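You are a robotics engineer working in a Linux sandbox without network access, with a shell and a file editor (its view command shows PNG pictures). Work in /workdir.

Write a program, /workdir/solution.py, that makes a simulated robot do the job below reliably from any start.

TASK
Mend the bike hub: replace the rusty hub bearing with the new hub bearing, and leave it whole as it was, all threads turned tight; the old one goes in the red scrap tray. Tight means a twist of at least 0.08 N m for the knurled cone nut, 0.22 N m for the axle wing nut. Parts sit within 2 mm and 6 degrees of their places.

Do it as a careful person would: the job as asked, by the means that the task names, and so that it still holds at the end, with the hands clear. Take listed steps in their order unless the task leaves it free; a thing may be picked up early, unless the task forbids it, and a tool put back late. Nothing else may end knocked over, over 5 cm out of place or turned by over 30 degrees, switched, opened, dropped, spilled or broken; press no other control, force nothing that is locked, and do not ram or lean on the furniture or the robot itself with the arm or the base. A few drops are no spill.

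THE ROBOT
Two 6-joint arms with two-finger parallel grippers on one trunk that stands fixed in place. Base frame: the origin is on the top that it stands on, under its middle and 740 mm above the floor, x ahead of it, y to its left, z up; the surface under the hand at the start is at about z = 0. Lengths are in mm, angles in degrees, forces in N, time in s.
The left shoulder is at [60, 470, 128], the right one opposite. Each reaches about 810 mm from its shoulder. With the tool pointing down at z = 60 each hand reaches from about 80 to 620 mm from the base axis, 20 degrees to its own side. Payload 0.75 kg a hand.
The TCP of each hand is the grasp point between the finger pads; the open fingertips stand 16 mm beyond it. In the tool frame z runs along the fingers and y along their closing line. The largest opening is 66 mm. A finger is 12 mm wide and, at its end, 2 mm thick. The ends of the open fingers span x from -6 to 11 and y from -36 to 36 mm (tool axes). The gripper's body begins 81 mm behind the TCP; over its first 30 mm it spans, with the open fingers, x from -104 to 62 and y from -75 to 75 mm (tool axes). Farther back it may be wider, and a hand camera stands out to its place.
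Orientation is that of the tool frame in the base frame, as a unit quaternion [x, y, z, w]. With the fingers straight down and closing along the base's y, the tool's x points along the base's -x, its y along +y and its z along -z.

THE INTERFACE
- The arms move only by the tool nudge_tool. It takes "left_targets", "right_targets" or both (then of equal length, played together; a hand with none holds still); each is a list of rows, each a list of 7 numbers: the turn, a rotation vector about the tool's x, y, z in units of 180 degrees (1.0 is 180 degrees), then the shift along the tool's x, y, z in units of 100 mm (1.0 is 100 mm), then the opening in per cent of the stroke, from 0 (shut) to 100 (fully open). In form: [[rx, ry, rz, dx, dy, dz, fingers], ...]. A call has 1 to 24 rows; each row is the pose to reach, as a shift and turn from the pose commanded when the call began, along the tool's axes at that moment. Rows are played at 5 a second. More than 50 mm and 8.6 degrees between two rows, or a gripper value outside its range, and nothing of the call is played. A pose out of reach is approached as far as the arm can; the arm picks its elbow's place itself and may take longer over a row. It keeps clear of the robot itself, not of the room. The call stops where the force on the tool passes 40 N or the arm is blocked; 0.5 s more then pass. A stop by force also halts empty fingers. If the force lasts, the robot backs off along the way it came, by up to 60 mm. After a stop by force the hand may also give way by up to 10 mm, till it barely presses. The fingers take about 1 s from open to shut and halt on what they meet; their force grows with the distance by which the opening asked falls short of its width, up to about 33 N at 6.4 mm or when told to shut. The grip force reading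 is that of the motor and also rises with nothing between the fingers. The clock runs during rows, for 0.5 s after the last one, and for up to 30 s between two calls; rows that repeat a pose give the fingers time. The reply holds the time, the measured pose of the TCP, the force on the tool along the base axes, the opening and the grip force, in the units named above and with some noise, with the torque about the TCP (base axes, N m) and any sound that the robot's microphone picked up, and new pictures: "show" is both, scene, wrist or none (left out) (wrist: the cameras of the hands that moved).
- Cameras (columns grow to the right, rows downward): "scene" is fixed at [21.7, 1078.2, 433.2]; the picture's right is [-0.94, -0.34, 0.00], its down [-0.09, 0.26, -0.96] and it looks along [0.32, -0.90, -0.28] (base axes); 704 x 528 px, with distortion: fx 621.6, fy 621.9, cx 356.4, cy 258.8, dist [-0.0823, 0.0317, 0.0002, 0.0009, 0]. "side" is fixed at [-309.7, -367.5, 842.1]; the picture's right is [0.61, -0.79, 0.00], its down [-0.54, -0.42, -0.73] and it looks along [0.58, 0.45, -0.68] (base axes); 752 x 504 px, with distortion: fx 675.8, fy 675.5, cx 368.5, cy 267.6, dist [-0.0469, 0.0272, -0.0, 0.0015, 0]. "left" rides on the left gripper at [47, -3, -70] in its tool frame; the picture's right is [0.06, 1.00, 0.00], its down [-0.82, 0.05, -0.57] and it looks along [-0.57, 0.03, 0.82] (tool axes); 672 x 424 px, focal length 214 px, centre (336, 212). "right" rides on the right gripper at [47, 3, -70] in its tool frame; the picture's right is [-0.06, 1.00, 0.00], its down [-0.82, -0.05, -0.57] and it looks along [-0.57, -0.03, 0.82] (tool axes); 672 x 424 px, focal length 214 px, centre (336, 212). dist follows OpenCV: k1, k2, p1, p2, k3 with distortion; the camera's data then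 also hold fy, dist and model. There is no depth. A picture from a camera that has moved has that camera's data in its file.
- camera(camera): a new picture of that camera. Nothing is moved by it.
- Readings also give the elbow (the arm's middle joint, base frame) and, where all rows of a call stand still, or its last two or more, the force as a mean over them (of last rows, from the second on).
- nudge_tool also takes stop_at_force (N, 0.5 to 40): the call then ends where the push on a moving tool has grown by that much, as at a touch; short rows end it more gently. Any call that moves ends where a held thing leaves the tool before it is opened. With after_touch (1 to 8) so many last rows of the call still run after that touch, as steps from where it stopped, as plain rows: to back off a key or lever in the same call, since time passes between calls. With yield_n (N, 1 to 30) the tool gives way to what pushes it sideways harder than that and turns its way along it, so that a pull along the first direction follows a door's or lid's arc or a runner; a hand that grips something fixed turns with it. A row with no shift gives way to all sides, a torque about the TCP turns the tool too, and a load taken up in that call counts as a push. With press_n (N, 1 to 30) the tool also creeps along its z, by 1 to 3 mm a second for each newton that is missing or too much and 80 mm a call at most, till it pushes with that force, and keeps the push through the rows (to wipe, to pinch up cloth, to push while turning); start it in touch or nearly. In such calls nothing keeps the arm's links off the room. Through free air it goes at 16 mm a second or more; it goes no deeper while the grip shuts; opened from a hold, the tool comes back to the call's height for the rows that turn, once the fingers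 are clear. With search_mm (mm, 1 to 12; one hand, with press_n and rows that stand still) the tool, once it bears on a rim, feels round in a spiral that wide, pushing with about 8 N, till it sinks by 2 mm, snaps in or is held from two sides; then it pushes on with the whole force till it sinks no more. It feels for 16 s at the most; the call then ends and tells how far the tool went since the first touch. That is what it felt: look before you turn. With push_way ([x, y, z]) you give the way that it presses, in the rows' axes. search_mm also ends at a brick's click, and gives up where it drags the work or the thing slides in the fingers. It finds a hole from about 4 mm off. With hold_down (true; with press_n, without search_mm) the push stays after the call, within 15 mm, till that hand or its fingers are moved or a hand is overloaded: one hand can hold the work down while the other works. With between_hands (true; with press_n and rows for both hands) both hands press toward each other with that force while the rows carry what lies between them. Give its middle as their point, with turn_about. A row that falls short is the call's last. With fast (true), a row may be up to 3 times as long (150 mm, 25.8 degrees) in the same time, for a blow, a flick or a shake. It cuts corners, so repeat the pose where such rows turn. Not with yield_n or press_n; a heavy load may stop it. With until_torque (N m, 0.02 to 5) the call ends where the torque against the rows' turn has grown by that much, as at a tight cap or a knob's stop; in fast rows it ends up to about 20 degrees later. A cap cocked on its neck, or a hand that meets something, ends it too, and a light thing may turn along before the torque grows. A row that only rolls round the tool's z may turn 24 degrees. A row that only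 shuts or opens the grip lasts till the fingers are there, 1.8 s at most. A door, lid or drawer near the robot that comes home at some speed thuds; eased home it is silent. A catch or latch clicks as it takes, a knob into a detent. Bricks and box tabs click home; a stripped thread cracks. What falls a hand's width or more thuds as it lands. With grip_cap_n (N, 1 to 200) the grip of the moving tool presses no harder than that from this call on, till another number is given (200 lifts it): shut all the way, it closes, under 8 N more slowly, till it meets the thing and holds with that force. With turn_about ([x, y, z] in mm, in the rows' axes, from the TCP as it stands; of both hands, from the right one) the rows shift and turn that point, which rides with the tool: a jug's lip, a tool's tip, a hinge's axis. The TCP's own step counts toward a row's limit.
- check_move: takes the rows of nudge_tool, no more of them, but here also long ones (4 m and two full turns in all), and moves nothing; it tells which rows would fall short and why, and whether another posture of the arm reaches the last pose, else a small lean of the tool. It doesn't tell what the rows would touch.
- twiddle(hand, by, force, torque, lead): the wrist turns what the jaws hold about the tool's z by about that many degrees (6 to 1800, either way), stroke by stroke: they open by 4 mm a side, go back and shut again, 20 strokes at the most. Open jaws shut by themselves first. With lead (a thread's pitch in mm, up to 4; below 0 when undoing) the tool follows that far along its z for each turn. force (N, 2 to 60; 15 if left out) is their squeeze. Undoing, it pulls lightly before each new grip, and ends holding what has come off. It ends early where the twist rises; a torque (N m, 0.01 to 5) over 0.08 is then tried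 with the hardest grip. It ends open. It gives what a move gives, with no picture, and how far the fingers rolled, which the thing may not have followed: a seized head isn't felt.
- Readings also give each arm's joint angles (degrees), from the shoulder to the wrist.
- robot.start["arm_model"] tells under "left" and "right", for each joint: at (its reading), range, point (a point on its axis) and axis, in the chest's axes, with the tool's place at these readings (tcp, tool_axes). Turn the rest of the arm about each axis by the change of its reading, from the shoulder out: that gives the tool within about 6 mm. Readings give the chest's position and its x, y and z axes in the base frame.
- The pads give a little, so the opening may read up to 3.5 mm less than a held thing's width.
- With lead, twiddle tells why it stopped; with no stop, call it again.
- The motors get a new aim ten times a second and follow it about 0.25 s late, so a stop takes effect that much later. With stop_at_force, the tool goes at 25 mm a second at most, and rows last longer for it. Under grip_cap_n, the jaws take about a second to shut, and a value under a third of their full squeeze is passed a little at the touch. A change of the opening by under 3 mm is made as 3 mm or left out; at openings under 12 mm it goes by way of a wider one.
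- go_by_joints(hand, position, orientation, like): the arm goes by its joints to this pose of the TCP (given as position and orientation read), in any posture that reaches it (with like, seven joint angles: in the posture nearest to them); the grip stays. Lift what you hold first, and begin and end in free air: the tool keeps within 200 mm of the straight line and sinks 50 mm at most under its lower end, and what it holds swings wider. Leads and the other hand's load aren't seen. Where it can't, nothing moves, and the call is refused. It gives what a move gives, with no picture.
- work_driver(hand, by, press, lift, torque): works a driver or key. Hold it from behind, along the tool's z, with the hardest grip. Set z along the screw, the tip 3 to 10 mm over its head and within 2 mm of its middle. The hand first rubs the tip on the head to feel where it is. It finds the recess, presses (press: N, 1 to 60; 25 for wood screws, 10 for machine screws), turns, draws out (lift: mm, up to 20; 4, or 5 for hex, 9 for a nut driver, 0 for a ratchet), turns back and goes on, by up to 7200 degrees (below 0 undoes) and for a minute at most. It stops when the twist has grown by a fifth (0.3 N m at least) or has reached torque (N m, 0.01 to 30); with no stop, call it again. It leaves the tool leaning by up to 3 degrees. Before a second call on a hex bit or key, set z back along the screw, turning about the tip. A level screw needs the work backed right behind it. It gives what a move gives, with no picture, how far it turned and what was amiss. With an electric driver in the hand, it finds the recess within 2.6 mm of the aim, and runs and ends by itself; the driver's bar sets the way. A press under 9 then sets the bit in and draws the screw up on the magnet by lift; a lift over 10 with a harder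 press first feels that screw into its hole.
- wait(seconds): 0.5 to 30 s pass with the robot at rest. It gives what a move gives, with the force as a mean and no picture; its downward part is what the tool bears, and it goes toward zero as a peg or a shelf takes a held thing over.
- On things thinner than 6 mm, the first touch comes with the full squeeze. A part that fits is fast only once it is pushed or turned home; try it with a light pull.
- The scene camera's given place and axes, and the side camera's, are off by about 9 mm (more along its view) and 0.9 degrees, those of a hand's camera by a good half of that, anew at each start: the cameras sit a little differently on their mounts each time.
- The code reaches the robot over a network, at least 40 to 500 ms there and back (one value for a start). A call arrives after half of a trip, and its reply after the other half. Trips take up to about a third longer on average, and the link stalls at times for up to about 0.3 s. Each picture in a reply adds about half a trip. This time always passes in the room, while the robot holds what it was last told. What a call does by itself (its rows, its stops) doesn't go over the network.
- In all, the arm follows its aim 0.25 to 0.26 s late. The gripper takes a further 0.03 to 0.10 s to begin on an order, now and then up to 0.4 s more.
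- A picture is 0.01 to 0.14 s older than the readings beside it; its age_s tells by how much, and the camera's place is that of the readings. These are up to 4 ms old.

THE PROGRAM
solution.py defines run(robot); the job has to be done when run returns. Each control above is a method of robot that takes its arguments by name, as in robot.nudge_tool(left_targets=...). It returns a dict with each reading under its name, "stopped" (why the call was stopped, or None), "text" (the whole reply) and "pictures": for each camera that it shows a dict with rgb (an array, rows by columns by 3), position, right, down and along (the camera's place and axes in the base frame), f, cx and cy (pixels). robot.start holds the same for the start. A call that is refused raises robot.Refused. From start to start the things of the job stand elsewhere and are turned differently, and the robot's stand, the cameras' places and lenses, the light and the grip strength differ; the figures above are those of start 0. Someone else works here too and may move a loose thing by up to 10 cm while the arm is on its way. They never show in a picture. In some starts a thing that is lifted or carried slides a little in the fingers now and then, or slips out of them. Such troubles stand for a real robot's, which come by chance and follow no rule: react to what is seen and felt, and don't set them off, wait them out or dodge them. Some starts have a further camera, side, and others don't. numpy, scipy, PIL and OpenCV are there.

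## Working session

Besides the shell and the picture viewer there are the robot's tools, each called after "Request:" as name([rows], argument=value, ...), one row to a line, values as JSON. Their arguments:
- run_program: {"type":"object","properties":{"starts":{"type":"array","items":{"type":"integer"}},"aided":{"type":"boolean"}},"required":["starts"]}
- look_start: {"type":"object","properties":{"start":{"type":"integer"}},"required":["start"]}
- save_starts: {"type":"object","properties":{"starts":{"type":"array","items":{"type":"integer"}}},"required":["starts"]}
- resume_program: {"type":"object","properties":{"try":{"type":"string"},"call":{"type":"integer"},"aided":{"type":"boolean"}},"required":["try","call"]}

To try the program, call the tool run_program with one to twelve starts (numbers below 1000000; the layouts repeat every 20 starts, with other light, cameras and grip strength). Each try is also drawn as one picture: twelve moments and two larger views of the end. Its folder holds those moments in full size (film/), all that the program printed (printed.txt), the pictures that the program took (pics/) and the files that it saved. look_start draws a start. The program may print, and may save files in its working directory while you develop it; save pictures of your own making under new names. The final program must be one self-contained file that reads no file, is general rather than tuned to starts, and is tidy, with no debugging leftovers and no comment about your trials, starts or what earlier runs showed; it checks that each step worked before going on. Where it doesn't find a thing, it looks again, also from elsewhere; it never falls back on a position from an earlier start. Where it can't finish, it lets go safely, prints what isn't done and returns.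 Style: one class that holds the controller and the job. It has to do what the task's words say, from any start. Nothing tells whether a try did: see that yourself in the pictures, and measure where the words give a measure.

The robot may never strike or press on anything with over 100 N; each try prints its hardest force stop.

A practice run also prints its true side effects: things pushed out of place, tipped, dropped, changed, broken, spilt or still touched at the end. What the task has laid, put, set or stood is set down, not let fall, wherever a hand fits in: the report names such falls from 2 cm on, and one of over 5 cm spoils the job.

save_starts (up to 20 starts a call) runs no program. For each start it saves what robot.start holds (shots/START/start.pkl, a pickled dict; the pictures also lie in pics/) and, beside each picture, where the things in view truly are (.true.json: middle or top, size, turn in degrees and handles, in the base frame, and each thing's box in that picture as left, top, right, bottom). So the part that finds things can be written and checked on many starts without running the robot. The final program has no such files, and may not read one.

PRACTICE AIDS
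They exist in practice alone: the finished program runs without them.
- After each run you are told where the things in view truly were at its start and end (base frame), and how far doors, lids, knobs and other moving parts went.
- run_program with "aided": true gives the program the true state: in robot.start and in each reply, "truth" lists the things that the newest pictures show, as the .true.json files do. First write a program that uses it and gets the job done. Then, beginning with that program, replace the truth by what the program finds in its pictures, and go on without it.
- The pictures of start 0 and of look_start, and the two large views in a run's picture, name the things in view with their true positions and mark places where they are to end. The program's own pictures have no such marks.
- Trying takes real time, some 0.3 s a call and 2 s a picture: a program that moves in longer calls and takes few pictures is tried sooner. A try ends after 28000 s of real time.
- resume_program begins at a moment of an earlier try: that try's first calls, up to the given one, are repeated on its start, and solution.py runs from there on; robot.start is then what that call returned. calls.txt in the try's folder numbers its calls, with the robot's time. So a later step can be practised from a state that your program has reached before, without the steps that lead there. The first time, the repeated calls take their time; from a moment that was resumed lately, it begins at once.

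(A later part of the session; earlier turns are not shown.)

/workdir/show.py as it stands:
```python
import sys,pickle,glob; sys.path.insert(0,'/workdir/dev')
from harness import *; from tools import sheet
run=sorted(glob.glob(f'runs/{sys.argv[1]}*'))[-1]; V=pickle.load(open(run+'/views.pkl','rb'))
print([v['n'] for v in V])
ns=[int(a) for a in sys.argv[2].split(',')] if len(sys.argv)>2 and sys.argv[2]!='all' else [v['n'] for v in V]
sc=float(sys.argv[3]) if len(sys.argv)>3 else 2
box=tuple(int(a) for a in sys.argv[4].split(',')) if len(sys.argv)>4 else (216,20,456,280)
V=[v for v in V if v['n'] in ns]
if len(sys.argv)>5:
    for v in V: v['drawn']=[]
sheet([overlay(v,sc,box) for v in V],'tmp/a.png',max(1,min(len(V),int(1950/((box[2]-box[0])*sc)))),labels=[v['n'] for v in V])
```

Request:
resume_program(try="016_start0", call=418, aided=true)

```text
start 0: the program ran to its end; ended at 747 s after 38 calls; force stops 0; side effects: none; picture: runs/018_start0/film.png
truly, at the start (base frame, mm): new hub bearing middle [209.0, 139.0, 5.0], turned 115.0 degrees; flanged hub shell middle [260.0, 100.0, 93.0], turned -90.0 degrees; three-lug sprocket middle [260.0, 100.0, 123.0], turned -90.0 degrees; axle spacer middle [260.0, 100.0, 150.0], turned -90.0 degrees; knurled cone nut middle [260.0, 100.0, 137.0], turned -90.0 degrees; axle wing nut middle [260.0, 100.0, 166.0], turned -90.0 degrees; scrap top [255.0, -190.0, 4.0], turned -90.0 degrees; red scrap tray middle [255.0, -190.0, 13.0], turned -90.0 degrees; bike hub leaflet middle [572.0, 400.0, 133.0], turned -104.0 degrees
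truly, at the end (base frame, mm): new hub bearing middle [209.0, 139.0, 5.0], turned 115.0 degrees; flanged hub shell middle [157.0, 226.0, 36.0], turned -90.0 degrees; three-lug sprocket middle [385.0, 90.0, 6.0], turned -90.0 degrees; axle spacer middle [308.0, 228.0, 6.0], turned -60.0 degrees; knurled cone nut middle [236.0, 238.0, 8.0], turned -131.0 degrees; axle wing nut middle [358.0, 177.0, 10.0], turned 150.0 degrees; rusty hub bearing middle [260.0, -194.0, 9.0], turned -140.0 degrees; scrap top [255.0, -190.0, 4.0], turned -90.0 degrees; red scrap tray middle [255.0, -190.0, 13.0], turned -90.0 degrees
resumed at 418 676.9 676.9
130 [248.15  98.2  111.65] [8.0, -11.9, -27.9] 28.0
140 [248.19  97.96 121.57] [7.2, -12.0, -27.8] 28.0
150 [248.03  97.95 130.67] [8.4, -14.8, -28.6] 28.0
160 [247.99  98.1  140.39] [8.3, -15.1, -27.5] 28.0
170 [247.01  97.71 168.14] [0.7, -0.8, -7.9] 28.0
180 [247.17  98.46 178.6 ] [0.5, -0.4, -8.1] 28.0
190 [247.02  97.9  189.53] [0.6, 0.0, -7.9] 28.0
200 [246.74  97.49 199.95] [0.9, -0.9, -7.8] 28.0
[ 250.61 -191.76   32.53] [-4.1, 24.3, 0.5] [ 78.78  55.68  46.16 -24.31  43.27  41.7 ]
   truth rusty hub bearing [260.0, -194.0, 9.0] [29.0, 29.0, 9.0] -140.0 0 [4.0, 13.0]
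True (array([-0.27, -0.37,  0.19, -0.03,  0.03,  0.03]), np.float64(0.9572649572649573), 117)
True (array([ 0.36, -0.32, -0.66,  0.01, -0.01, -0.  ]), np.float64(0.9203539823008849), 113)
True (array([-0.05, -0.66, -0.6 , -0.05, -0.01,  0.02]), np.float64(0.8461538461538461), 117)
True (array([ 0.17, -0.01, -0.14,  0.  ,  0.01, -0.  ]), np.float64(0.9743589743589743), 117)
MARK empty 450 t 737.4
MARK near new 456 t 746.7
```

```bash
cd /workdir; python3 show.py 018 all 1.6 216,20,456,300 nodots
```

```text
[430, 432, 435, 437, 440, 443, 445, 447, 449, 452, 454, 456]
```

View /workdir/tmp/a.png

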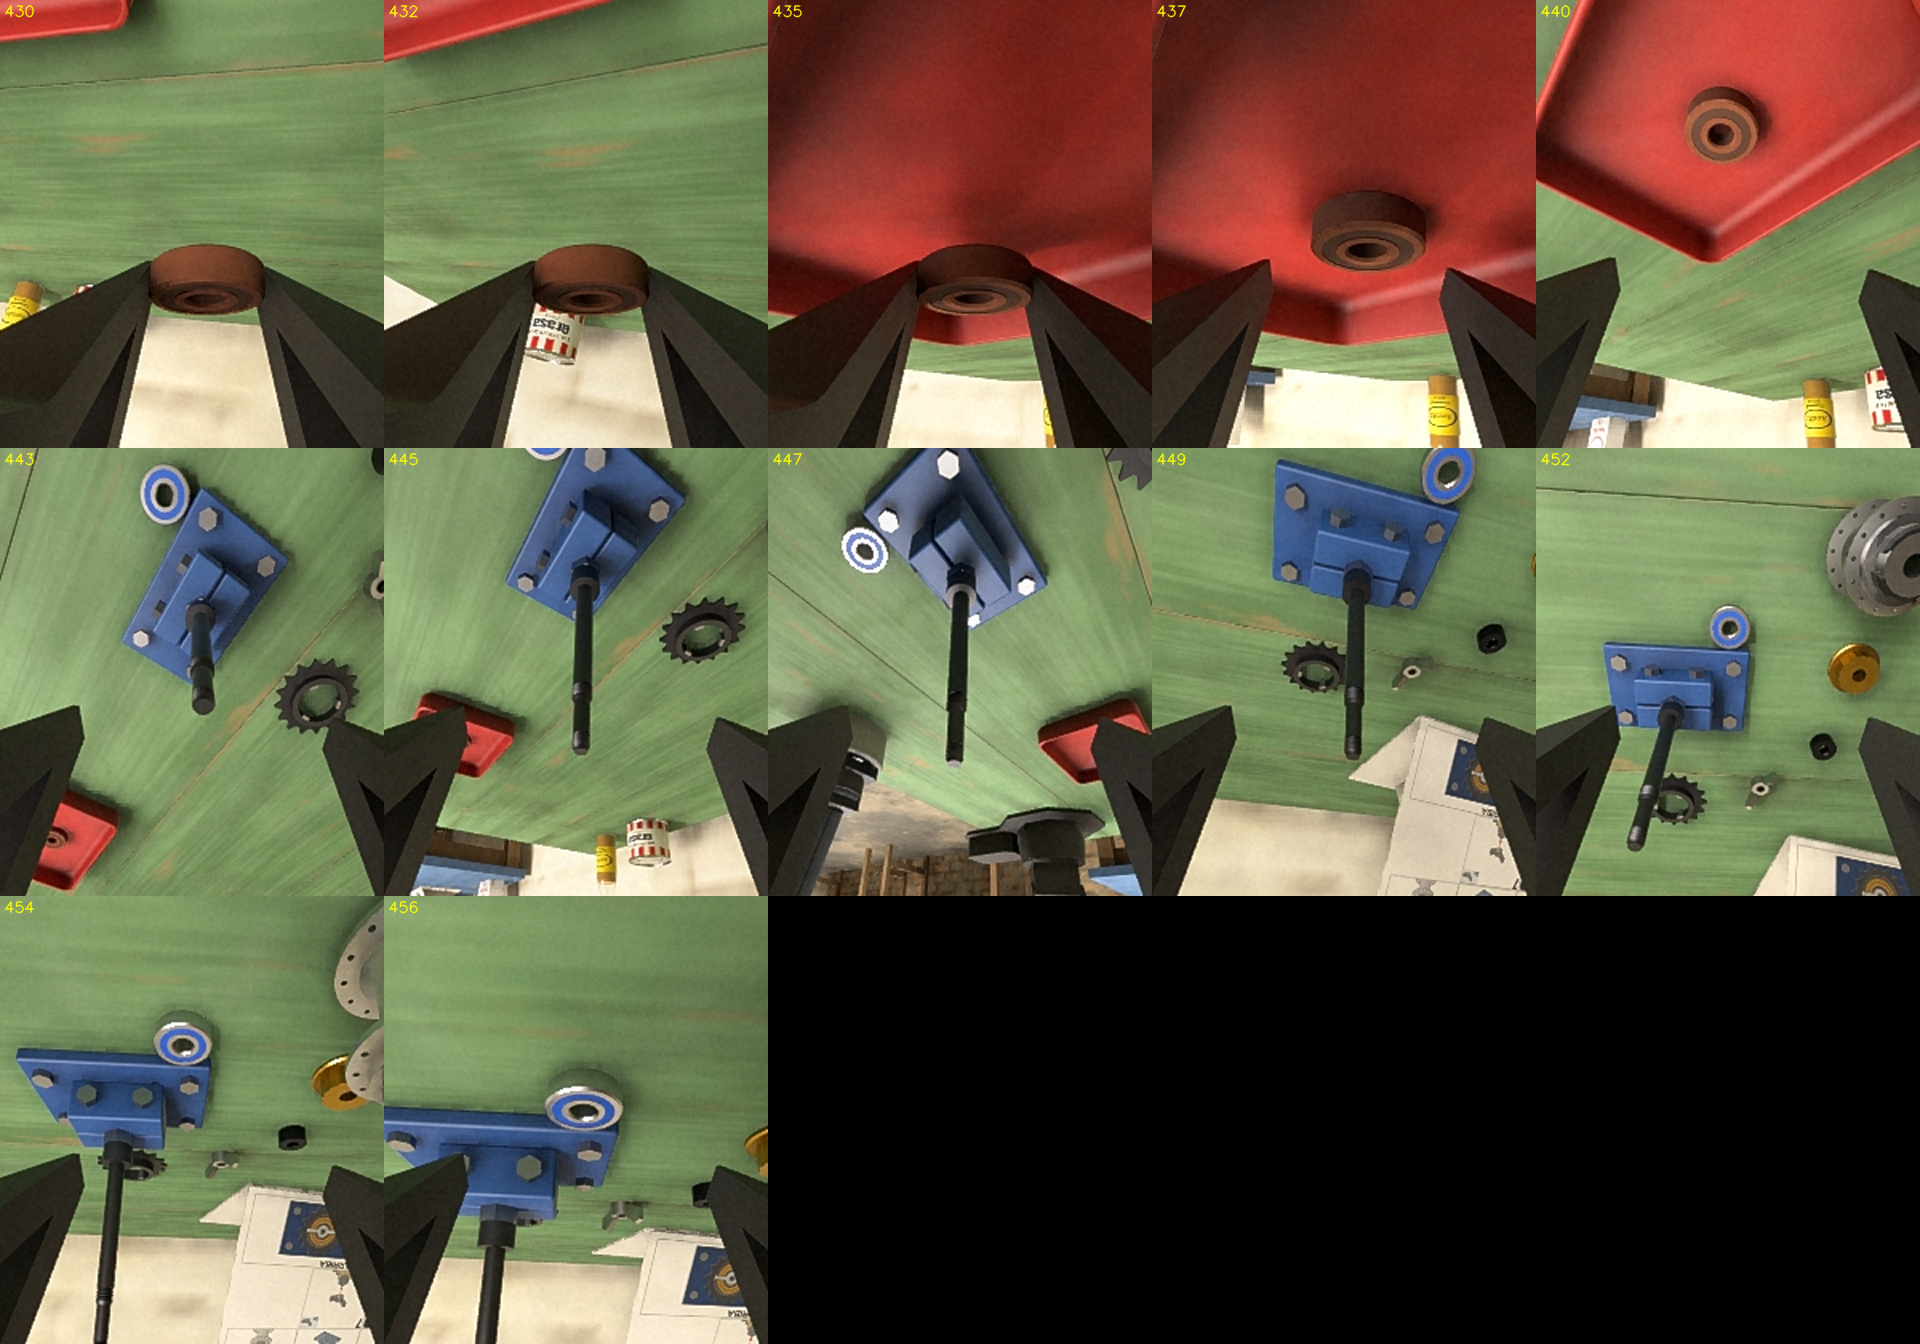

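```bash
cd /workdir; grep -E "^4(2[89]|3[0-9]|40) " runs/018_start0/trace.txt | cut -c1-250; ls runs/018_start0/film
```

```text
428 nudge_tool t=691.6 {'left_targets': 2} p=[244.2, 91.8, 211.6] F=[1.8, -0.6, -7.8] M=[-0.21, -0.12, -0.2] gap=28.0,32.9 q=[80.2, 4.0, 0.0, 96.1, -37.7, 73.7, 88.8] []
429 nudge_tool t=695.4 {'left_targets': 23} p=[286.9, -68.7, 177.8] F=[5.2, -22.0, 0.8] M=[-0.02, 0.13, 0.08] gap=28.0,32.7 q=[75.5, 30.4, 0.0, 62.4, -28.0, 65.3, 72.2] ['stopped in row 16 (left hand): the arm was blocked (hand on the other arm); the
430 nudge_tool t=696.4 {'left_targets': 1, 'show': 'wrist'} p=[286.7, -68.0, 177.6] F=[5.9, -20.6, 1.3] M=[0.01, 0.11, 0.03] gap=28.0,32.6 q=[75.6, 30.3, 0.0, 62.6, -28.0, 65.3, 72.2] []
431 nudge_tool t=698.3 {'left_targets': 8} p=[313.6, -122.9, 132.8] F=[8.8, -19.9, 0.6] M=[-0.3, 0.25, -0.22] gap=28.0,32.8 q=[73.2, 39.5, 0.0, 57.3, -27.2, 51.9, 65.9] ['stopped in row 6 (left hand): the arm was blocked; the commanded pose is now th
432 nudge_tool t=699.2 {'left_targets': 1, 'show': 'wrist'} p=[311.5, -122.8, 133.0] F=[5.8, -20.3, -0.6] M=[-0.24, -0.02, -0.14] gap=28.0,32.8 q=[73.5, 39.4, 0.0, 57.4, -27.3, 52.0, 66.0] []
433 nudge_tool t=704.7 {'left_targets': 23} p=[264.3, -178.3, 70.0] F=[-3.5, 21.4, -0.2] M=[0.05, 0.06, 0.06] gap=28.0,33.3 q=[77.6, 49.2, 0.0, 52.0, -26.0, 44.0, 49.1] []
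434 nudge_tool t=707.2 {'left_targets': 9} p=[250.0, -197.5, 34.6] F=[-4.1, 24.3, 0.5] M=[-0.24, -0.12, -0.12] gap=28.0,33.1 q=[78.8, 55.7, 0.0, 46.2, -24.3, 43.3, 41.7] []
435 nudge_tool t=708.1 {'left_targets': 1, 'show': 'wrist'} p=[249.7, -197.7, 34.6] F=[-3.7, 23.9, 0.8] M=[-0.26, -0.06, -0.14] gap=28.0,32.7 q=[78.8, 55.8, 0.0, 46.0, -24.3, 43.4, 41.7] []
436 nudge_tool t=709.4 {'left_targets': 1} p=[249.8, -198.1, 34.8] F=[-0.4, 2.9, 2.4] M=[0.27, 0.06, 0.14] gap=46.0,0.0 q=[78.8, 55.8, 0.0, 46.0, -24.3, 43.3, 41.7] []
437 nudge_tool t=710.4 {'left_targets': 1, 'show': 'wrist'} p=[249.7, -198.1, 34.7] F=[-0.3, 3.2, 2.4] M=[0.25, 0.04, 0.14] gap=46.0,0.1 q=[78.8, 55.8, 0.0, 46.0, -24.3, 43.3, 41.7] []
438 nudge_tool t=712.0 {'left_targets': 4} p=[247.0, -177.6, 98.9] F=[-3.3, 16.1, -5.7] M=[-0.28, -0.18, -0.05] gap=46.0,0.1 q=[77.5, 54.6, 0.0, 32.2, -13.7, 65.0, 30.1] []
439 nudge_tool t=713.3 {'left_targets': 1} p=[246.8, -178.8, 104.7] F=[-5.0, 22.9, -4.0] M=[-0.29, -0.17, -0.04] gap=66.0,0.1 q=[77.5, 54.6, 0.0, 31.2, -13.3, 65.5, 29.8] []
440 nudge_tool t=714.2 {'left_targets': 1, 'show': 'wrist'} p=[246.8, -178.8, 104.9] F=[-4.7, 21.2, -3.6] M=[-0.27, -0.15, -0.04] gap=66.0,0.0 q=[77.5, 54.6, 0.0, 31.2, -13.3, 65.5, 29.8] []
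00_676s.png
01_676s.png
02_676s.png
03_712s.png
04_712s.png
05_712s.png
06_712s.png
07_712s.png
08_712s.png
09_747s.png
10_747s.png
11_747s.png
```

View /workdir/runs/018_start0/film.png

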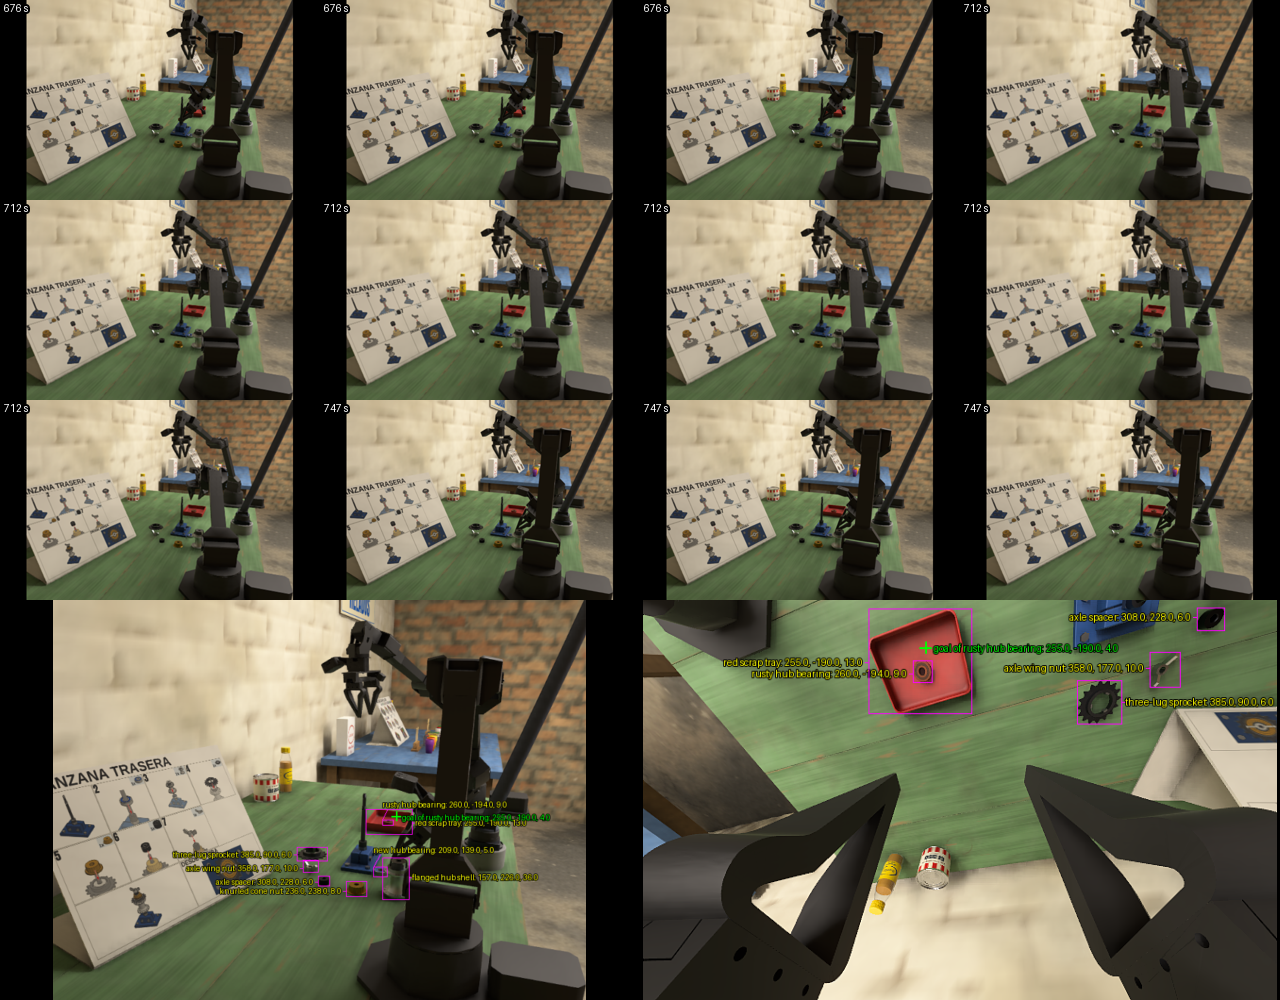

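```bash
cd /workdir; ls; ls dev runs; cat solution.py; cat dev/core.py
```

```text
dev
pics
resume.txt
runs
shots
show.py
solution.py
start0
tmp
tools.py
dev:
__pycache__
arm.py
ba.py
core.py
ctl.py
exp.py
harness.py
model0.py
shapes.py
vis.py

runs:
002_start0
003_start0
004_start0
005_start0
006_start0
007_start0
008_start0
009_start0
010_start0
011_start0
012_start0
013_start0
014_start0
015_start0
016_start0
017_start0
018_start0
import sys; sys.path.insert(0,'/workdir/dev')
from exp import *
def run(robot):
    c=mixin(Ctl)(robot); upgrade(c)
    try:
        c.fingers(0); c.stack.remove('old')
        for z in (130,140,150,160,170,180,190,200):
            T=at(c,hubxy(c)+[-6,0],z,0,38); c.go(T,6,free=False); print(z,c.tool[:3,3],c.reply['left_wrist_force'],c.gap)
        goto(c,hubxy(c)+[-6,0],215,0,38)
        swing(c,at(c,[250,-190],120,-50,38)); c.look(); goto(c,[250,-190],50,-50,38); c.look()
        goto(c,[250,-190],19,-50,38,pace=5); print(c.tool[:3,3],c.reply['left_wrist_force'],c.joints); c.look(); c.fingers(46); c.look(); tr(c,'rusty')
        goto(c,[250,-170],100,-50,30); c.fingers(66); c.look(); swing(c,at(c,hubxy(c),260,-60))
        tour(c)
        c.mark('empty')
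        for h,t,b,z in ((0,0,20,200),(0,38,70,120),(0,38,40,60)):
            goto(c,np.array([203,140.])+[-b,0],z,h,t); c.look()
        c.mark('near new')
    finally: c.dump()
import cv2
import numpy as np
from scipy.spatial.transform import Rotation

# ---------------------------------------------------------------- rigid motions

UP = np.array([0.0, 0.0, 1.0])
FINGERS_DOWN = np.diag([-1.0, 1.0, -1.0])


def rot(vector):
    return cv2.Rodrigues(np.asarray(vector, float))[0]


def rotvec(matrix):
    return Rotation.from_matrix(matrix[:3, :3]).as_rotvec()


def pose(place=(0, 0, 0), turn=None):
    frame = np.eye(4)
    frame[:3, 3] = place
    if turn is not None:
        frame[:3, :3] = turn
    return frame


def inverse(frame):
    return pose(-frame[:3, :3].T @ frame[:3, 3], frame[:3, :3].T)


def apply(frame, points):
    return np.asarray(points, float) @ frame[:3, :3].T + frame[:3, 3]


def nudge(step):
    """A small motion: a shift in mm and a turn in degrees."""
    return pose(step[:3], rot(np.radians(step[3:6])))


def step_of(frame):
    return np.r_[frame[:3, 3], np.degrees(rotvec(frame))]


def spin(degrees):
    return rot(UP * np.radians(degrees))


def hand_turn(heading, tilt=0.0):
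    """Fingers down, then swung by `tilt` toward `heading`; the camera looks along `heading`."""
    return spin(heading) @ rot([0, -np.radians(tilt), 0]) @ FINGERS_DOWN


def heading_of(frame):
    return np.degrees(np.arctan2(-frame[0, 1], frame[1, 1]))


def wrap(angle, period=360.0):
    return (angle + period / 2) % period - period / 2


def unit(vectors):
    return vectors / (np.linalg.norm(vectors, axis=-1, keepdims=True) + 1e-12)


# ---------------------------------------------------------------- shapes

def ring(radius, count=48, centre=(0, 0)):
    angle = np.arange(count) * 2 * np.pi / count
    return np.c_[np.cos(angle), np.sin(angle)] * radius + centre


def oblong(half_x, half_y, centre=(0, 0)):
    return np.array([[1, 1], [-1, 1], [-1, -1], [1, -1]]) * [half_x, half_y] + np.array(centre, float)


def toothed(count, root, tip, root_share, tip_share):
    share = np.tile([-root_share, -tip_share, tip_share, root_share], count)
    angle = (np.repeat(np.arange(count), 4) + share) * 2 * np.pi / count
    return np.c_[np.cos(angle), np.sin(angle)] * np.tile([root, tip, tip, root], count)[:, None]


def along_outline(outline, pieces, phase):
    side = np.roll(outline, -1, 0) - outline
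    share = (np.arange(pieces) + phase) / pieces
    return (outline[:, None] + side[:, None] * share[:, None]).reshape(-1, 2), np.repeat(side, pieces, 0)


def solid(outline, low, high, edges="", pieces=1, taper=1.0, bore=0.0):
    """An upright prism or cone. `edges` names those that show: t top, f far top, b near bottom,
    s sides, h bore."""
    centre = outline.mean(0)
    dense = along_outline(outline, max(1, 256 // len(outline)), 0)[0] - centre
    order = np.argsort(np.arctan2(dense[:, 1], dense[:, 0]))
    return dict(outline=outline, low=low, high=high, edges=edges, pieces=pieces, taper=taper, bore=bore,
                centre=centre, angle=np.arctan2(dense[order, 1], dense[order, 0]), reach=np.hypot(*dense[order].T))


def solid_edges(body, eye):
    """Points on the edges of a solid, their directions and whether they face the eye."""
    found = []
    centre, low, high = body["centre"], body["low"], body["high"]
    radius = body["reach"].max()
    slope = radius * (body["taper"] - 1) / (high - low)
    for kind in body["edges"]:
        if kind == "s":
            away = eye[:2] - centre
            half = np.arccos(np.clip((radius + slope * (eye[2] - low)) / (np.hypot(*away) + 1e-9), -1, 1))
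            height = low + (high - low) * (np.arange(body["pieces"] * 4) + 0.5) / (body["pieces"] * 4)
            for angle in np.arctan2(away[1], away[0]) + np.array([half, -half]):
                out = np.array([np.cos(angle), np.sin(angle)])
                points = np.c_[centre + (radius + slope * (height - low))[:, None] * out, height]
                found.append((points, np.tile(np.r_[out * slope, 1], (len(height), 1)), np.full(len(height), half > 0.2)))
            continue
        height = low if kind == "b" else high
        outline = centre + (body["outline"] - centre) * (1 if kind == "b" else body["taper"])
        if kind == "h":
            outline = ring(body["bore"], 32)
        points, sides = along_outline(outline, body["pieces"] if len(outline) not in (32, 48) else 1, 0.5)
        facing = ((eye[:2] - points) * unit(sides[:, ::-1] * [1, -1])).sum(1) > slope * (eye[2] - height)
        shown = {"b": facing, "f": ~facing}.get(kind, np.ones(len(points), bool))
        found.append((np.c_[points, np.full(len(points), height)], np.c_[sides, np.zeros(len(points))], shown))
    return found


def hidden(shape, points, eye, grow=-0.35):
    """Which points the shape hides from the eye; all in the shape's frame."""
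    blocked = np.zeros(len(points), bool)
    for body in shape:
        low, high = body["low"], body["high"]
        height = np.linspace(low + 0.05, high - 0.05, int((high - low) / 2) + 2)
        share = (height - points[:, 2:]) / (eye[2] - points[:, 2:] + 1e-9)
        cut = points[:, None, :2] + share[..., None] * (eye[:2] - points[:, None, :2]) - body["centre"]
        radius = np.hypot(cut[..., 0], cut[..., 1])
        reach = np.interp(np.arctan2(cut[..., 1], cut[..., 0]), body["angle"], body["reach"])
        reach = reach * (1 + (body["taper"] - 1) * (height - low) / (high - low))
        walled = (radius > body["bore"] - grow) | (body["bore"] == 0)
        blocked |= ((share > 0) & (share < 1) & (radius < reach + grow) & walled).any(1)
    return blocked


def shape_edges(shape, eye):
    found = [edge for body in shape for edge in solid_edges(body, eye)]
    points, sides, shown = (np.concatenate(column) for column in zip(*found))
    return points, unit(sides), shown & ~hidden(shape, points, eye)


def finger_edges(gap):
    """The straight outlines of both fingertips in the tool frame."""
    lines = [((8.0, 1.34, 16), (13.5, 13.95, -12), 20), ((7.5, 0, 16), (-1.9, -0.1, 16), 10),
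             ((-1.9, -0.1, 16), (-14.9, 3.5, -20), 20)]
    points, sides = [], []
    for side in (-1, 1):
        for start, end, count in lines:
            way = np.subtract(end, start)
            points.append((start + way * np.linspace(0.12, 0.88, count)[:, None] + [0, gap / 2, 0]) * [1, side, 1])
            sides.append(np.tile(way * [1, side, 1], (count, 1)))
    return np.vstack(points), unit(np.vstack(sides))


# ---------------------------------------------------------------- pictures

def project(view, points):
    """Pixels of points given in the camera's frame."""
    return points[..., :2] / np.maximum(points[..., 2:], 1e-3) * view["f"] + view["centre"]


def edge_colours(rgb):
    """Log colours with hue stressed over brightness, so that shadows count little."""
    log = np.log(rgb.astype(np.float32) + 12)
    grey = log.mean(2, keepdims=True)
    return cv2.GaussianBlur((log - grey) * 2.0 + grey * 0.6, (0, 0), 0.6)


def edge_profiles(view, pixels, normals, span, step=0.5):
    """The strength of colour change across each point, for offsets along its normal."""
    offsets = np.arange(-span - step, span + step * 1.5, step)
    colours = 0
    for aside in (-0.8, 0, 0.8):
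        at = pixels[:, None] + normals[:, None] * offsets[:, None] + aside * normals[:, None, ::-1] * [-1, 1]
        at = at.astype(np.float32)
        colours += cv2.remap(view["edges"], at[..., 0], at[..., 1], cv2.INTER_CUBIC, borderMode=cv2.BORDER_REPLICATE) / 3
    return offsets[1:-1], np.linalg.norm(colours[:, 2:] - colours[:, :-2], axis=2) / (2 * step)


def edge_pixels(view, frame, points, sides):
    pixels = project(view, apply(frame, points))
    return pixels, unit((project(view, apply(frame, points + sides * 0.1)) - pixels)[:, ::-1] * [1, -1])


def fit_edges(view, outline, placed, cover, spans):
    """Moves a model onto the edges in a picture.

    `placed(x)` is the model's frame in the camera's for parameters x of prior covariance `cover`;
    `outline(frame)` gives its visible edge points and their directions.
    Returns x, the information gained on x, the share of points that lie on an edge, and their number.
    """
    size = len(cover)
    x, prior, gained = np.zeros(size), np.linalg.inv(cover), np.zeros((size, size))
    for span in spans:
        points, sides = outline(placed(x))
        if len(points) < 12:
            return x, gained * 0, 0.0, 0
        pixels, normals = edge_pixels(view, placed(x), points, sides)
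        slopes = np.stack([((project(view, apply(placed(x + d), points)) - pixels) * normals).sum(1) * 1e3
                           for d in np.eye(size) * 1e-3], 1)
        offsets, strength = edge_profiles(view, pixels, normals, span)
        appeal = (strength ** 3 / (strength ** 2 + 0.15 ** 2) / (strength.max(1, keepdims=True) + 1e-6)) ** 2
        move = np.zeros(size)
        for width in np.geomspace(span * 0.6, max(span * 0.2, 0.6), 8):
            weight = appeal * np.exp(-0.5 * ((offsets - (slopes @ move)[:, None]) / width) ** 2)
            total = weight.sum(1) + 1e-9
            trust = total / (total + 0.5) / (width * 1.5) ** 2
            gained = slopes.T @ (slopes * trust[:, None])
            move = np.linalg.solve(gained + prior, slopes.T @ (trust * (weight @ offsets) / total) - prior @ x)
        x = x + move
    points, sides = outline(placed(x))
    if len(points) < 12:
        return x, gained * 0, 0.0, 0
    pixels, normals = edge_pixels(view, placed(x), points, sides)
    offsets, strength = edge_profiles(view, pixels, normals, 2.5)
    matched = (np.abs(offsets[strength.argmax(1)]) <= 1) & (strength.max(1) > 0.05)
    view["drawn"].append((pixels, matched))
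    return x, gained, matched.mean(), len(points)


def best_shift(view, frame, points, sides, shifts):
    """Of the shifts of the model in the camera's frame, the one that puts it best on the edges."""
    normals = edge_pixels(view, frame, points, sides)[1]
    at = project(view, apply(frame, points) + shifts[:, None]).astype(np.float32)
    soft = cv2.GaussianBlur(view["edges"], (0, 0), 1.0)
    across = sum(cv2.remap(cv2.Sobel(soft, -1, 1 - k, k) / 8, at[..., 0], at[..., 1], cv2.INTER_LINEAR) * normals[:, k, None]
                 for k in (0, 1))
    score = np.minimum(np.linalg.norm(across, axis=2), 0.15).mean(1)
    return shifts[score.argmax()]


def lattice(*ranges):
    return np.stack(np.meshgrid(*ranges), -1).reshape(-1, len(ranges))
```

```bash
cd /workdir; cat dev/shapes.py dev/ctl.py
```

```text
from core import *
STAND = [solid(oblong(35, 54.8), 0, 8, "fb", 20), solid(oblong(19.8, 27.3), 8, 33.3)]
STAND += [solid(ring(6.3, 6, (x, y)), 8, 12.8, "t", 2) for x in (-23, 23) for y in (-43, 43)]
STAND += [solid(ring(9.5), 33.3, 55), solid(ring(4), 55, 165)]
SHAPES = dict(
 shell=[solid(ring(18),0,6), solid(ring(27.5), 6, 9, "fb"), solid(ring(14), 9, 53), solid(ring(27.5), 53, 56), solid(ring(18),56,72)],
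 sprocket=[solid(toothed(16, 29.4, 34.75, .35, .06), 0, 2.7, "fb", 2), solid(ring(21.5), 2.7, 12)],
 cone=[solid(ring(19.8), 0, 1.5, "fb"), solid(ring(15), 1.5, 15)],
 spacer=[solid(ring(10.6), 0, 12, "bs")],
 wing=[solid(ring(8.7), 0, 10.1, "th", taper=0.915, bore=4), solid(oblong(2.3, 8, (0, 15)), 5, 19), solid(oblong(2.3, 8, (0, -15)), 5, 19)],
 old=[solid(ring(14.3),0,9,'t')], new=[solid(ring(14.3),0,9,'t')])
SEAT=dict(old=55,new=55,shell=57,sprocket=117,cone=129,spacer=144,wing=156)
from core import *
from shapes import *
JOINTS = [0, 1, 3, 4, 5, 6]
OFFSET, SAG, MOUNT, BASE, HUB, LOCAL = slice(0, 6), slice(6, 12), slice(12, 18), slice(18, 24), slice(24, 27), slice(27, 33)
LOCAL_SPREAD = np.array([0.8, 0.8, 0.8, 0.15, 0.15, 0.15])
SPREAD = np.r_[[1.5] * 6, 0.01, 0.3, 0.4, 1, 1, 0.01, 7, 7, 7, 0.6, 0.6, 0.6, 0.1, 0.1, 4, 0.3, 0.3, 0.01, 20, 20, 3, LOCAL_SPREAD]
SLACK = np.array([0.15, 0.65, 0.35, 0.18, 0.25, 0.15])

class Ctl:
    def __init__(self, robot):
        self.robot = robot
        self.reply = robot.start
        model = robot.start["arm_model"]["left"]
        chest = np.array(robot.start["chest position"])
        self.home = np.array(model["at"])[JOINTS]
        self.limits = np.array(model["range"])[JOINTS]
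        self.pivots = np.array(model["point"])[JOINTS] + chest
        self.axes = unit(np.array(model["axis"])[JOINTS])
        self.home_tool = pose(model["tcp"] + chest, Rotation.from_matrix(np.transpose(model["tool_axes"])).as_matrix())
        picture = robot.start["pictures"]["left"]
        axes = Rotation.from_matrix(np.transpose([picture[key] for key in ("right", "down", "along")])).as_matrix()
        self.mount = inverse(self.read_pose()) @ pose(picture["position"], axes)
        self.state, self.cover = np.zeros(len(SPREAD)), np.diag(SPREAD ** 2)
        self.joints = self.read_joints()
        self.filtered_at = self.joints
        self.order = self.joints.copy()
        self.slack = SLACK.copy()
        self.aim = self.joints.copy()
        self.bias = np.zeros(6)
        self.opening = 66.0
        self.things = {}
        self.stack = []
        self.held = None

    # arm model
    def chain(self, joints):
        turn, shift, pivots, axes = np.eye(3), np.zeros(3), [], []
        for pivot, axis, angle in zip(self.pivots, self.axes, np.radians(joints - self.home)):
            pivots.append(turn @ pivot + shift)
            axes.append(turn @ axis)
            local = rot(axes[-1] * angle)
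            turn, shift = local @ turn, local @ (shift - pivots[-1]) + pivots[-1]
        return pose(shift, turn) @ self.home_tool, np.array(pivots), np.array(axes)

    def jacobian(self, joints):
        tool, pivots, axes = self.chain(joints)
        return np.vstack([np.radians(np.cross(axes, tool[:3, 3] - pivots).T), axes.T])

    def weight_torques(self, joints):
        tool, pivots, axes = self.chain(joints)
        centres = np.array([(pivots[1] + pivots[2]) / 2, (pivots[2] + pivots[4]) / 2, apply(tool, (-8, 0, -120))])
        weights = np.array([0.8, 0.7, 0.9]) * 9.81e-3 * (np.arange(6)[:, None] <= [1, 2, 5])
        levers = np.cross(centres - pivots[:, None], -UP)
        return ((levers * axes[:, None]).sum(2) * weights).sum(1)

    def tool_at(self, joints, state=None):
        state = self.state if state is None else state
        tool = nudge(state[BASE]) @ self.chain(joints + state[OFFSET] + state[SAG] * self.weight_torques(joints))[0]
        return pose(tool[:3, 3] + state[LOCAL][:3], rot(np.radians(state[LOCAL][3:])) @ tool[:3, :3])

    def camera_at(self, joints, state=None):
        state = self.state if state is None else state
        return self.tool_at(joints, state) @ self.mount @ nudge(state[MOUNT])

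    def hub_frame(self, state=None):
        x, y, turn = (self.state if state is None else state)[HUB]
        return pose((x, y, 0), spin(turn))

    def solve(self, target, joints):
        joints = np.array(joints, float)
        for _ in range(30):
            tool = self.tool_at(joints)
            miss = np.r_[target[:3, 3] - tool[:3, 3], np.degrees(rotvec(target[:3, :3] @ tool[:3, :3].T))]
            if np.abs(miss).max() < 0.02:
                inside = (joints > self.limits[:, 0] + 3).all() and (joints < self.limits[:, 1] - 3).all()
                return joints if inside and joints[4] > 12 and joints[2] > 10 else None
            change = np.linalg.lstsq(self.jacobian(joints), miss, rcond=None)[0]
            joints += change * min(1, 20 / np.abs(change).max())
        return None

    # readings
    def read_pose(self):
        return pose(self.reply["left_position"], Rotation.from_quat(self.reply["left_orientation"]).as_matrix())

    def read_joints(self):
        joints = np.array(self.reply["left_joint angles"])[JOINTS]
        slopes = self.jacobian(joints)[:3]
        miss = self.reply["left_position"] - self.chain(joints)[0][:3, 3]
        return joints + slopes.T @ np.linalg.solve(slopes @ slopes.T + 6 * np.eye(3), miss)

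    @property
    def tool(self):
        return self.tool_at(self.joints)

    @property
    def gap(self):
        return self.reply["left_finger_gap"]

    def take(self, reply):
        self.reply = reply
        self.joints = self.read_joints()
        return reply

    # motion
    def play(self, orders, opening=None, free=True, **options):
        """Plays joint orders as rows. In free air, learns each joint's dead band from where it comes to rest."""
        self.opening = self.opening if opening is None else opening
        rows, before = [], self.joints
        for order in orders:
            step = step_of(inverse(self.chain(self.order)[0]) @ self.chain(order)[0])
            rows.append([*(step[3:] / 180), *(step[:3] / 100), self.opening / 66 * 100])
        self.take(self.robot.nudge_tool(left_targets=rows, **options))
        self.order = orders[-1]
        if self.reply["stopped"] or "short" in self.reply["text"]:
            self.resync()
        elif free:
            expected, way = before, np.zeros(6)
            for order in orders:
                dragged = np.clip(expected, order - self.bias - self.slack, order - self.bias + self.slack)
                expected, way = dragged, np.where(np.abs(dragged - expected) > 0.01, np.sign(dragged - expected), way)
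            lag = np.clip(expected - self.joints, -0.7, 0.7)
            self.bias = np.clip(self.bias + 0.9 * lag, -2, 2)
            self.slack = np.clip(self.slack + 0.06 * lag * way, SLACK / 2, SLACK * 2)
        return not self.reply["stopped"]

    def resync(self):
        self.order, self.aim = self.joints.copy(), self.joints.copy()

    def plan(self, target, start, pace=30.0, turn_pace=7.0):
        first = self.tool_at(start)
        way, turn = target[:3, 3] - first[:3, 3], rotvec(target[:3, :3] @ first[:3, :3].T)
        count = int(max(np.linalg.norm(way) / pace, np.degrees(np.linalg.norm(turn)) / turn_pace)) + 1
        path = [start]
        for share in np.arange(1, count + 1) / count:
            path.append(self.solve(pose(first[:3, 3] + way * share, rot(turn * share) @ first[:3, :3]), path[-1]))
            if path[-1] is None:
                return None
        return path[1:]

    def follow(self, path, **options):
        for first in range(0, len(path), 22):
            piece = path[first:first + 22]
            ways = np.clip(np.diff([self.aim] + piece, axis=0) / 0.03, -1, 1)
            self.aim = piece[-1]
            orders = [joints + self.bias + self.slack * way for joints, way in zip(piece, ways)]
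            if not self.play(orders + orders[-1:], **options):
                return False
        return True

    def go(self, target, pace=30.0, **options):
        path = self.plan(target, self.aim, pace)
        if path is None:
            raise RuntimeError("out of reach")
        return self.follow(path, **options)

    def settle(self, target, within=0.5, height=1.0, tries=12, log=False):
        """Creeps onto a pose in single steps, each time with the fewest joints that will do."""
        scale = np.array([within, within, height, 0.7, 0.7, 1.0])
        for _ in range(tries):
            miss = np.r_[target[:3, 3] - self.tool[:3, 3], np.degrees(rotvec(target[:3, :3] @ self.tool[:3, :3].T))] / scale
            if log: print('   miss',miss*scale,'bias',self.bias,'slack',self.slack)
            if max(np.hypot(*miss[:2]), *np.abs(miss[2:])) < 1:
                self.aim = self.joints.copy()
                return True
            slopes, choices = self.jacobian(self.joints) / scale[:, None], []
            for chosen in lattice(*[(0, 1)] * 6)[1:]:
                change = np.linalg.lstsq(slopes * chosen, miss, rcond=None)[0] * chosen
                reverses = change * (self.order - self.bias - self.joints) < np.abs(change) * self.slack / 2
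                doubt = slopes * chosen * np.where(reverses, 0.05 + 0.2 * self.slack, 0.05)
                choices.append((((slopes @ change - miss) ** 2).sum() + (doubt ** 2).sum(), change))
            change = min(choices, key=lambda choice: choice[0])[1]
            eased = self.joints + self.bias + np.clip(self.order - self.bias - self.joints, -0.7 * self.slack, 0.7 * self.slack)
            self.play([np.where(change != 0, self.joints + change + self.bias + self.slack * np.sign(change), eased)])
        self.aim = self.joints.copy()
        return False

    def fingers(self, opening, **options):
        return self.play([self.order], opening, False, **options)

    def roll(self, angle, rise=0.0, **options):
        count = int(np.ceil(abs(angle) / 22.5))
        change = np.linalg.solve(self.jacobian(self.joints), [0, 0, rise, 0, 0, 0]) + [0, 0, 0, 0, 0, angle]
        self.aim = self.aim + change
        return self.play([self.order + change * (k + 1) / count for k in range(count)], free=False, **options)

    # vision
    def look(self):
        self.play([self.order], free=False, show="wrist")
        picture = self.reply["pictures"]["left"]
        view = dict(rgb=picture["rgb"], edges=edge_colours(picture["rgb"]), f=picture["f"], drawn=[],
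                    centre=np.array([picture["cx"], picture["cy"]]) - 0.5, joints=self.joints, gap=self.gap)
        kept = np.exp(-np.abs((self.joints - self.filtered_at) / [20, 20, 20, 20, 20, 90]).sum())
        fade = np.ones(len(SPREAD))
        fade[LOCAL] = kept
        self.state, self.cover = self.state * fade, self.cover * np.outer(fade, fade)
        self.cover[LOCAL, LOCAL] += np.diag(LOCAL_SPREAD ** 2) * (1.05 - kept ** 2)
        self.filtered_at = self.joints
        return view

    def finger_mask(self, view):
        mask = np.zeros(view["rgb"].shape[:2], np.uint8)
        corners = np.array([(8, 1.3, 16), (7.5, 0, 16), (-1.9, 0, 16), (-27, 7, -55), (-27, 40, -55), (19, 27, -40), (17, 5, -40)])
        for side in (-1, 1):
            points = apply(inverse(self.mount @ nudge(self.state[MOUNT])), (corners + [0, view["gap"] / 2, 0]) * [1, side, 1])
            cv2.fillConvexPoly(mask, cv2.convexHull(np.clip(project(view, points), -5e3, 5e3).astype(np.int32)), 1)
        mask[[0, -1]] = mask[:, [0, -1]] = 1
        return cv2.dilate(mask, np.ones((7, 7), np.uint8)) > 0

    def visible(self, view, shape, frame, screens=()):
        """Edge points of a shape at `frame` (camera's frame) that neither the fingers nor the screens hide."""
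        points, sides, shown = shape_edges(shape, inverse(frame)[:3, 3])
        seen = apply(frame, points)
        for screen, screen_frame in screens:
            back = inverse(screen_frame)
            shown &= ~hidden(screen, apply(back, seen), back[:3, 3], 1.0)
        if "mask" not in view:
            view["mask"] = self.finger_mask(view)
        column, row = np.clip(project(view, seen), 0, np.array(view["mask"].shape[::-1]) - 1).astype(int).T
        shown &= ~view["mask"][row, column] & (seen[:, 2] > 10)
        return points[shown], sides[shown]

    def update(self, view, outline, placed, spans, least=0.55):
        """Refines the calibration from a model whose place in the camera's frame is placed(state)."""
        frame = placed(self.state)
        slopes = np.stack([step_of(inverse(frame) @ placed(self.state + d)) * 1e3 for d in np.eye(len(SPREAD)) * 1e-3], 1)
        cover = slopes @ self.cover @ slopes.T
        x, gained, share, count = fit_edges(view, outline, lambda step: frame @ nudge(step), cover, spans)
        self.debug = (x, share, count)
        if share < least:
            return False
        gain = self.cover @ slopes.T @ np.linalg.inv(cover)
        self.state = self.state + gain @ x
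        self.cover = self.cover - gain @ (cover - np.linalg.inv(gained + np.linalg.inv(cover))) @ gain.T
        return True

    def see_fingers(self, view, search=False):
        points, sides = finger_edges(view["gap"])
        if search:
            shifts = lattice(*[np.arange(-16, 16.1, 1)] * 2, np.arange(-18, 18.1, 1.5))
            self.state[MOUNT][:3] = -best_shift(view, inverse(self.mount), points, sides, shifts)
        return self.update(view, lambda frame: (points, sides), lambda state: inverse(self.mount @ nudge(state[MOUNT])), (5, 3, 2))

    def hub_shape(self):
        shape = list(STAND)
        for name in self.stack:
            turn = spin(self.things[name].get("turn", 0))[:2, :2]
            for body in SHAPES[name]:
                shape.append(solid(body["outline"] @ turn.T, body["low"] + SEAT[name], body["high"] + SEAT[name],
                                   body["edges"] if name not in ("old", "new") or name == self.stack[-1] else "", body["pieces"], body["taper"], body["bore"]))
        return shape

    def see_hub(self, view, spans=(5, 3, 2), search=0):
        shape = self.hub_shape()
        screens = [(SHAPES[self.held], inverse(self.mount @ nudge(self.state[MOUNT])) @ self.grasp)] if self.held else []
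        def placed(state):
            return inverse(self.camera_at(view["joints"], state)) @ self.hub_frame(state)
        def outline(frame):
            return self.visible(view, shape, frame, screens)
        if search:
            frame = placed(self.state)
            shifts = np.c_[lattice(*[np.arange(-search, search + .1, 1)] * 2), np.zeros((2 * search + 1) ** 2)]
            self.state[HUB][:2] += (self.hub_frame()[:3, :3] @ frame[:3, :3].T @ best_shift(view, frame, *outline(frame), shifts @ frame[:3, :3].T))[:2]
        return self.update(view, outline, placed, spans)
```

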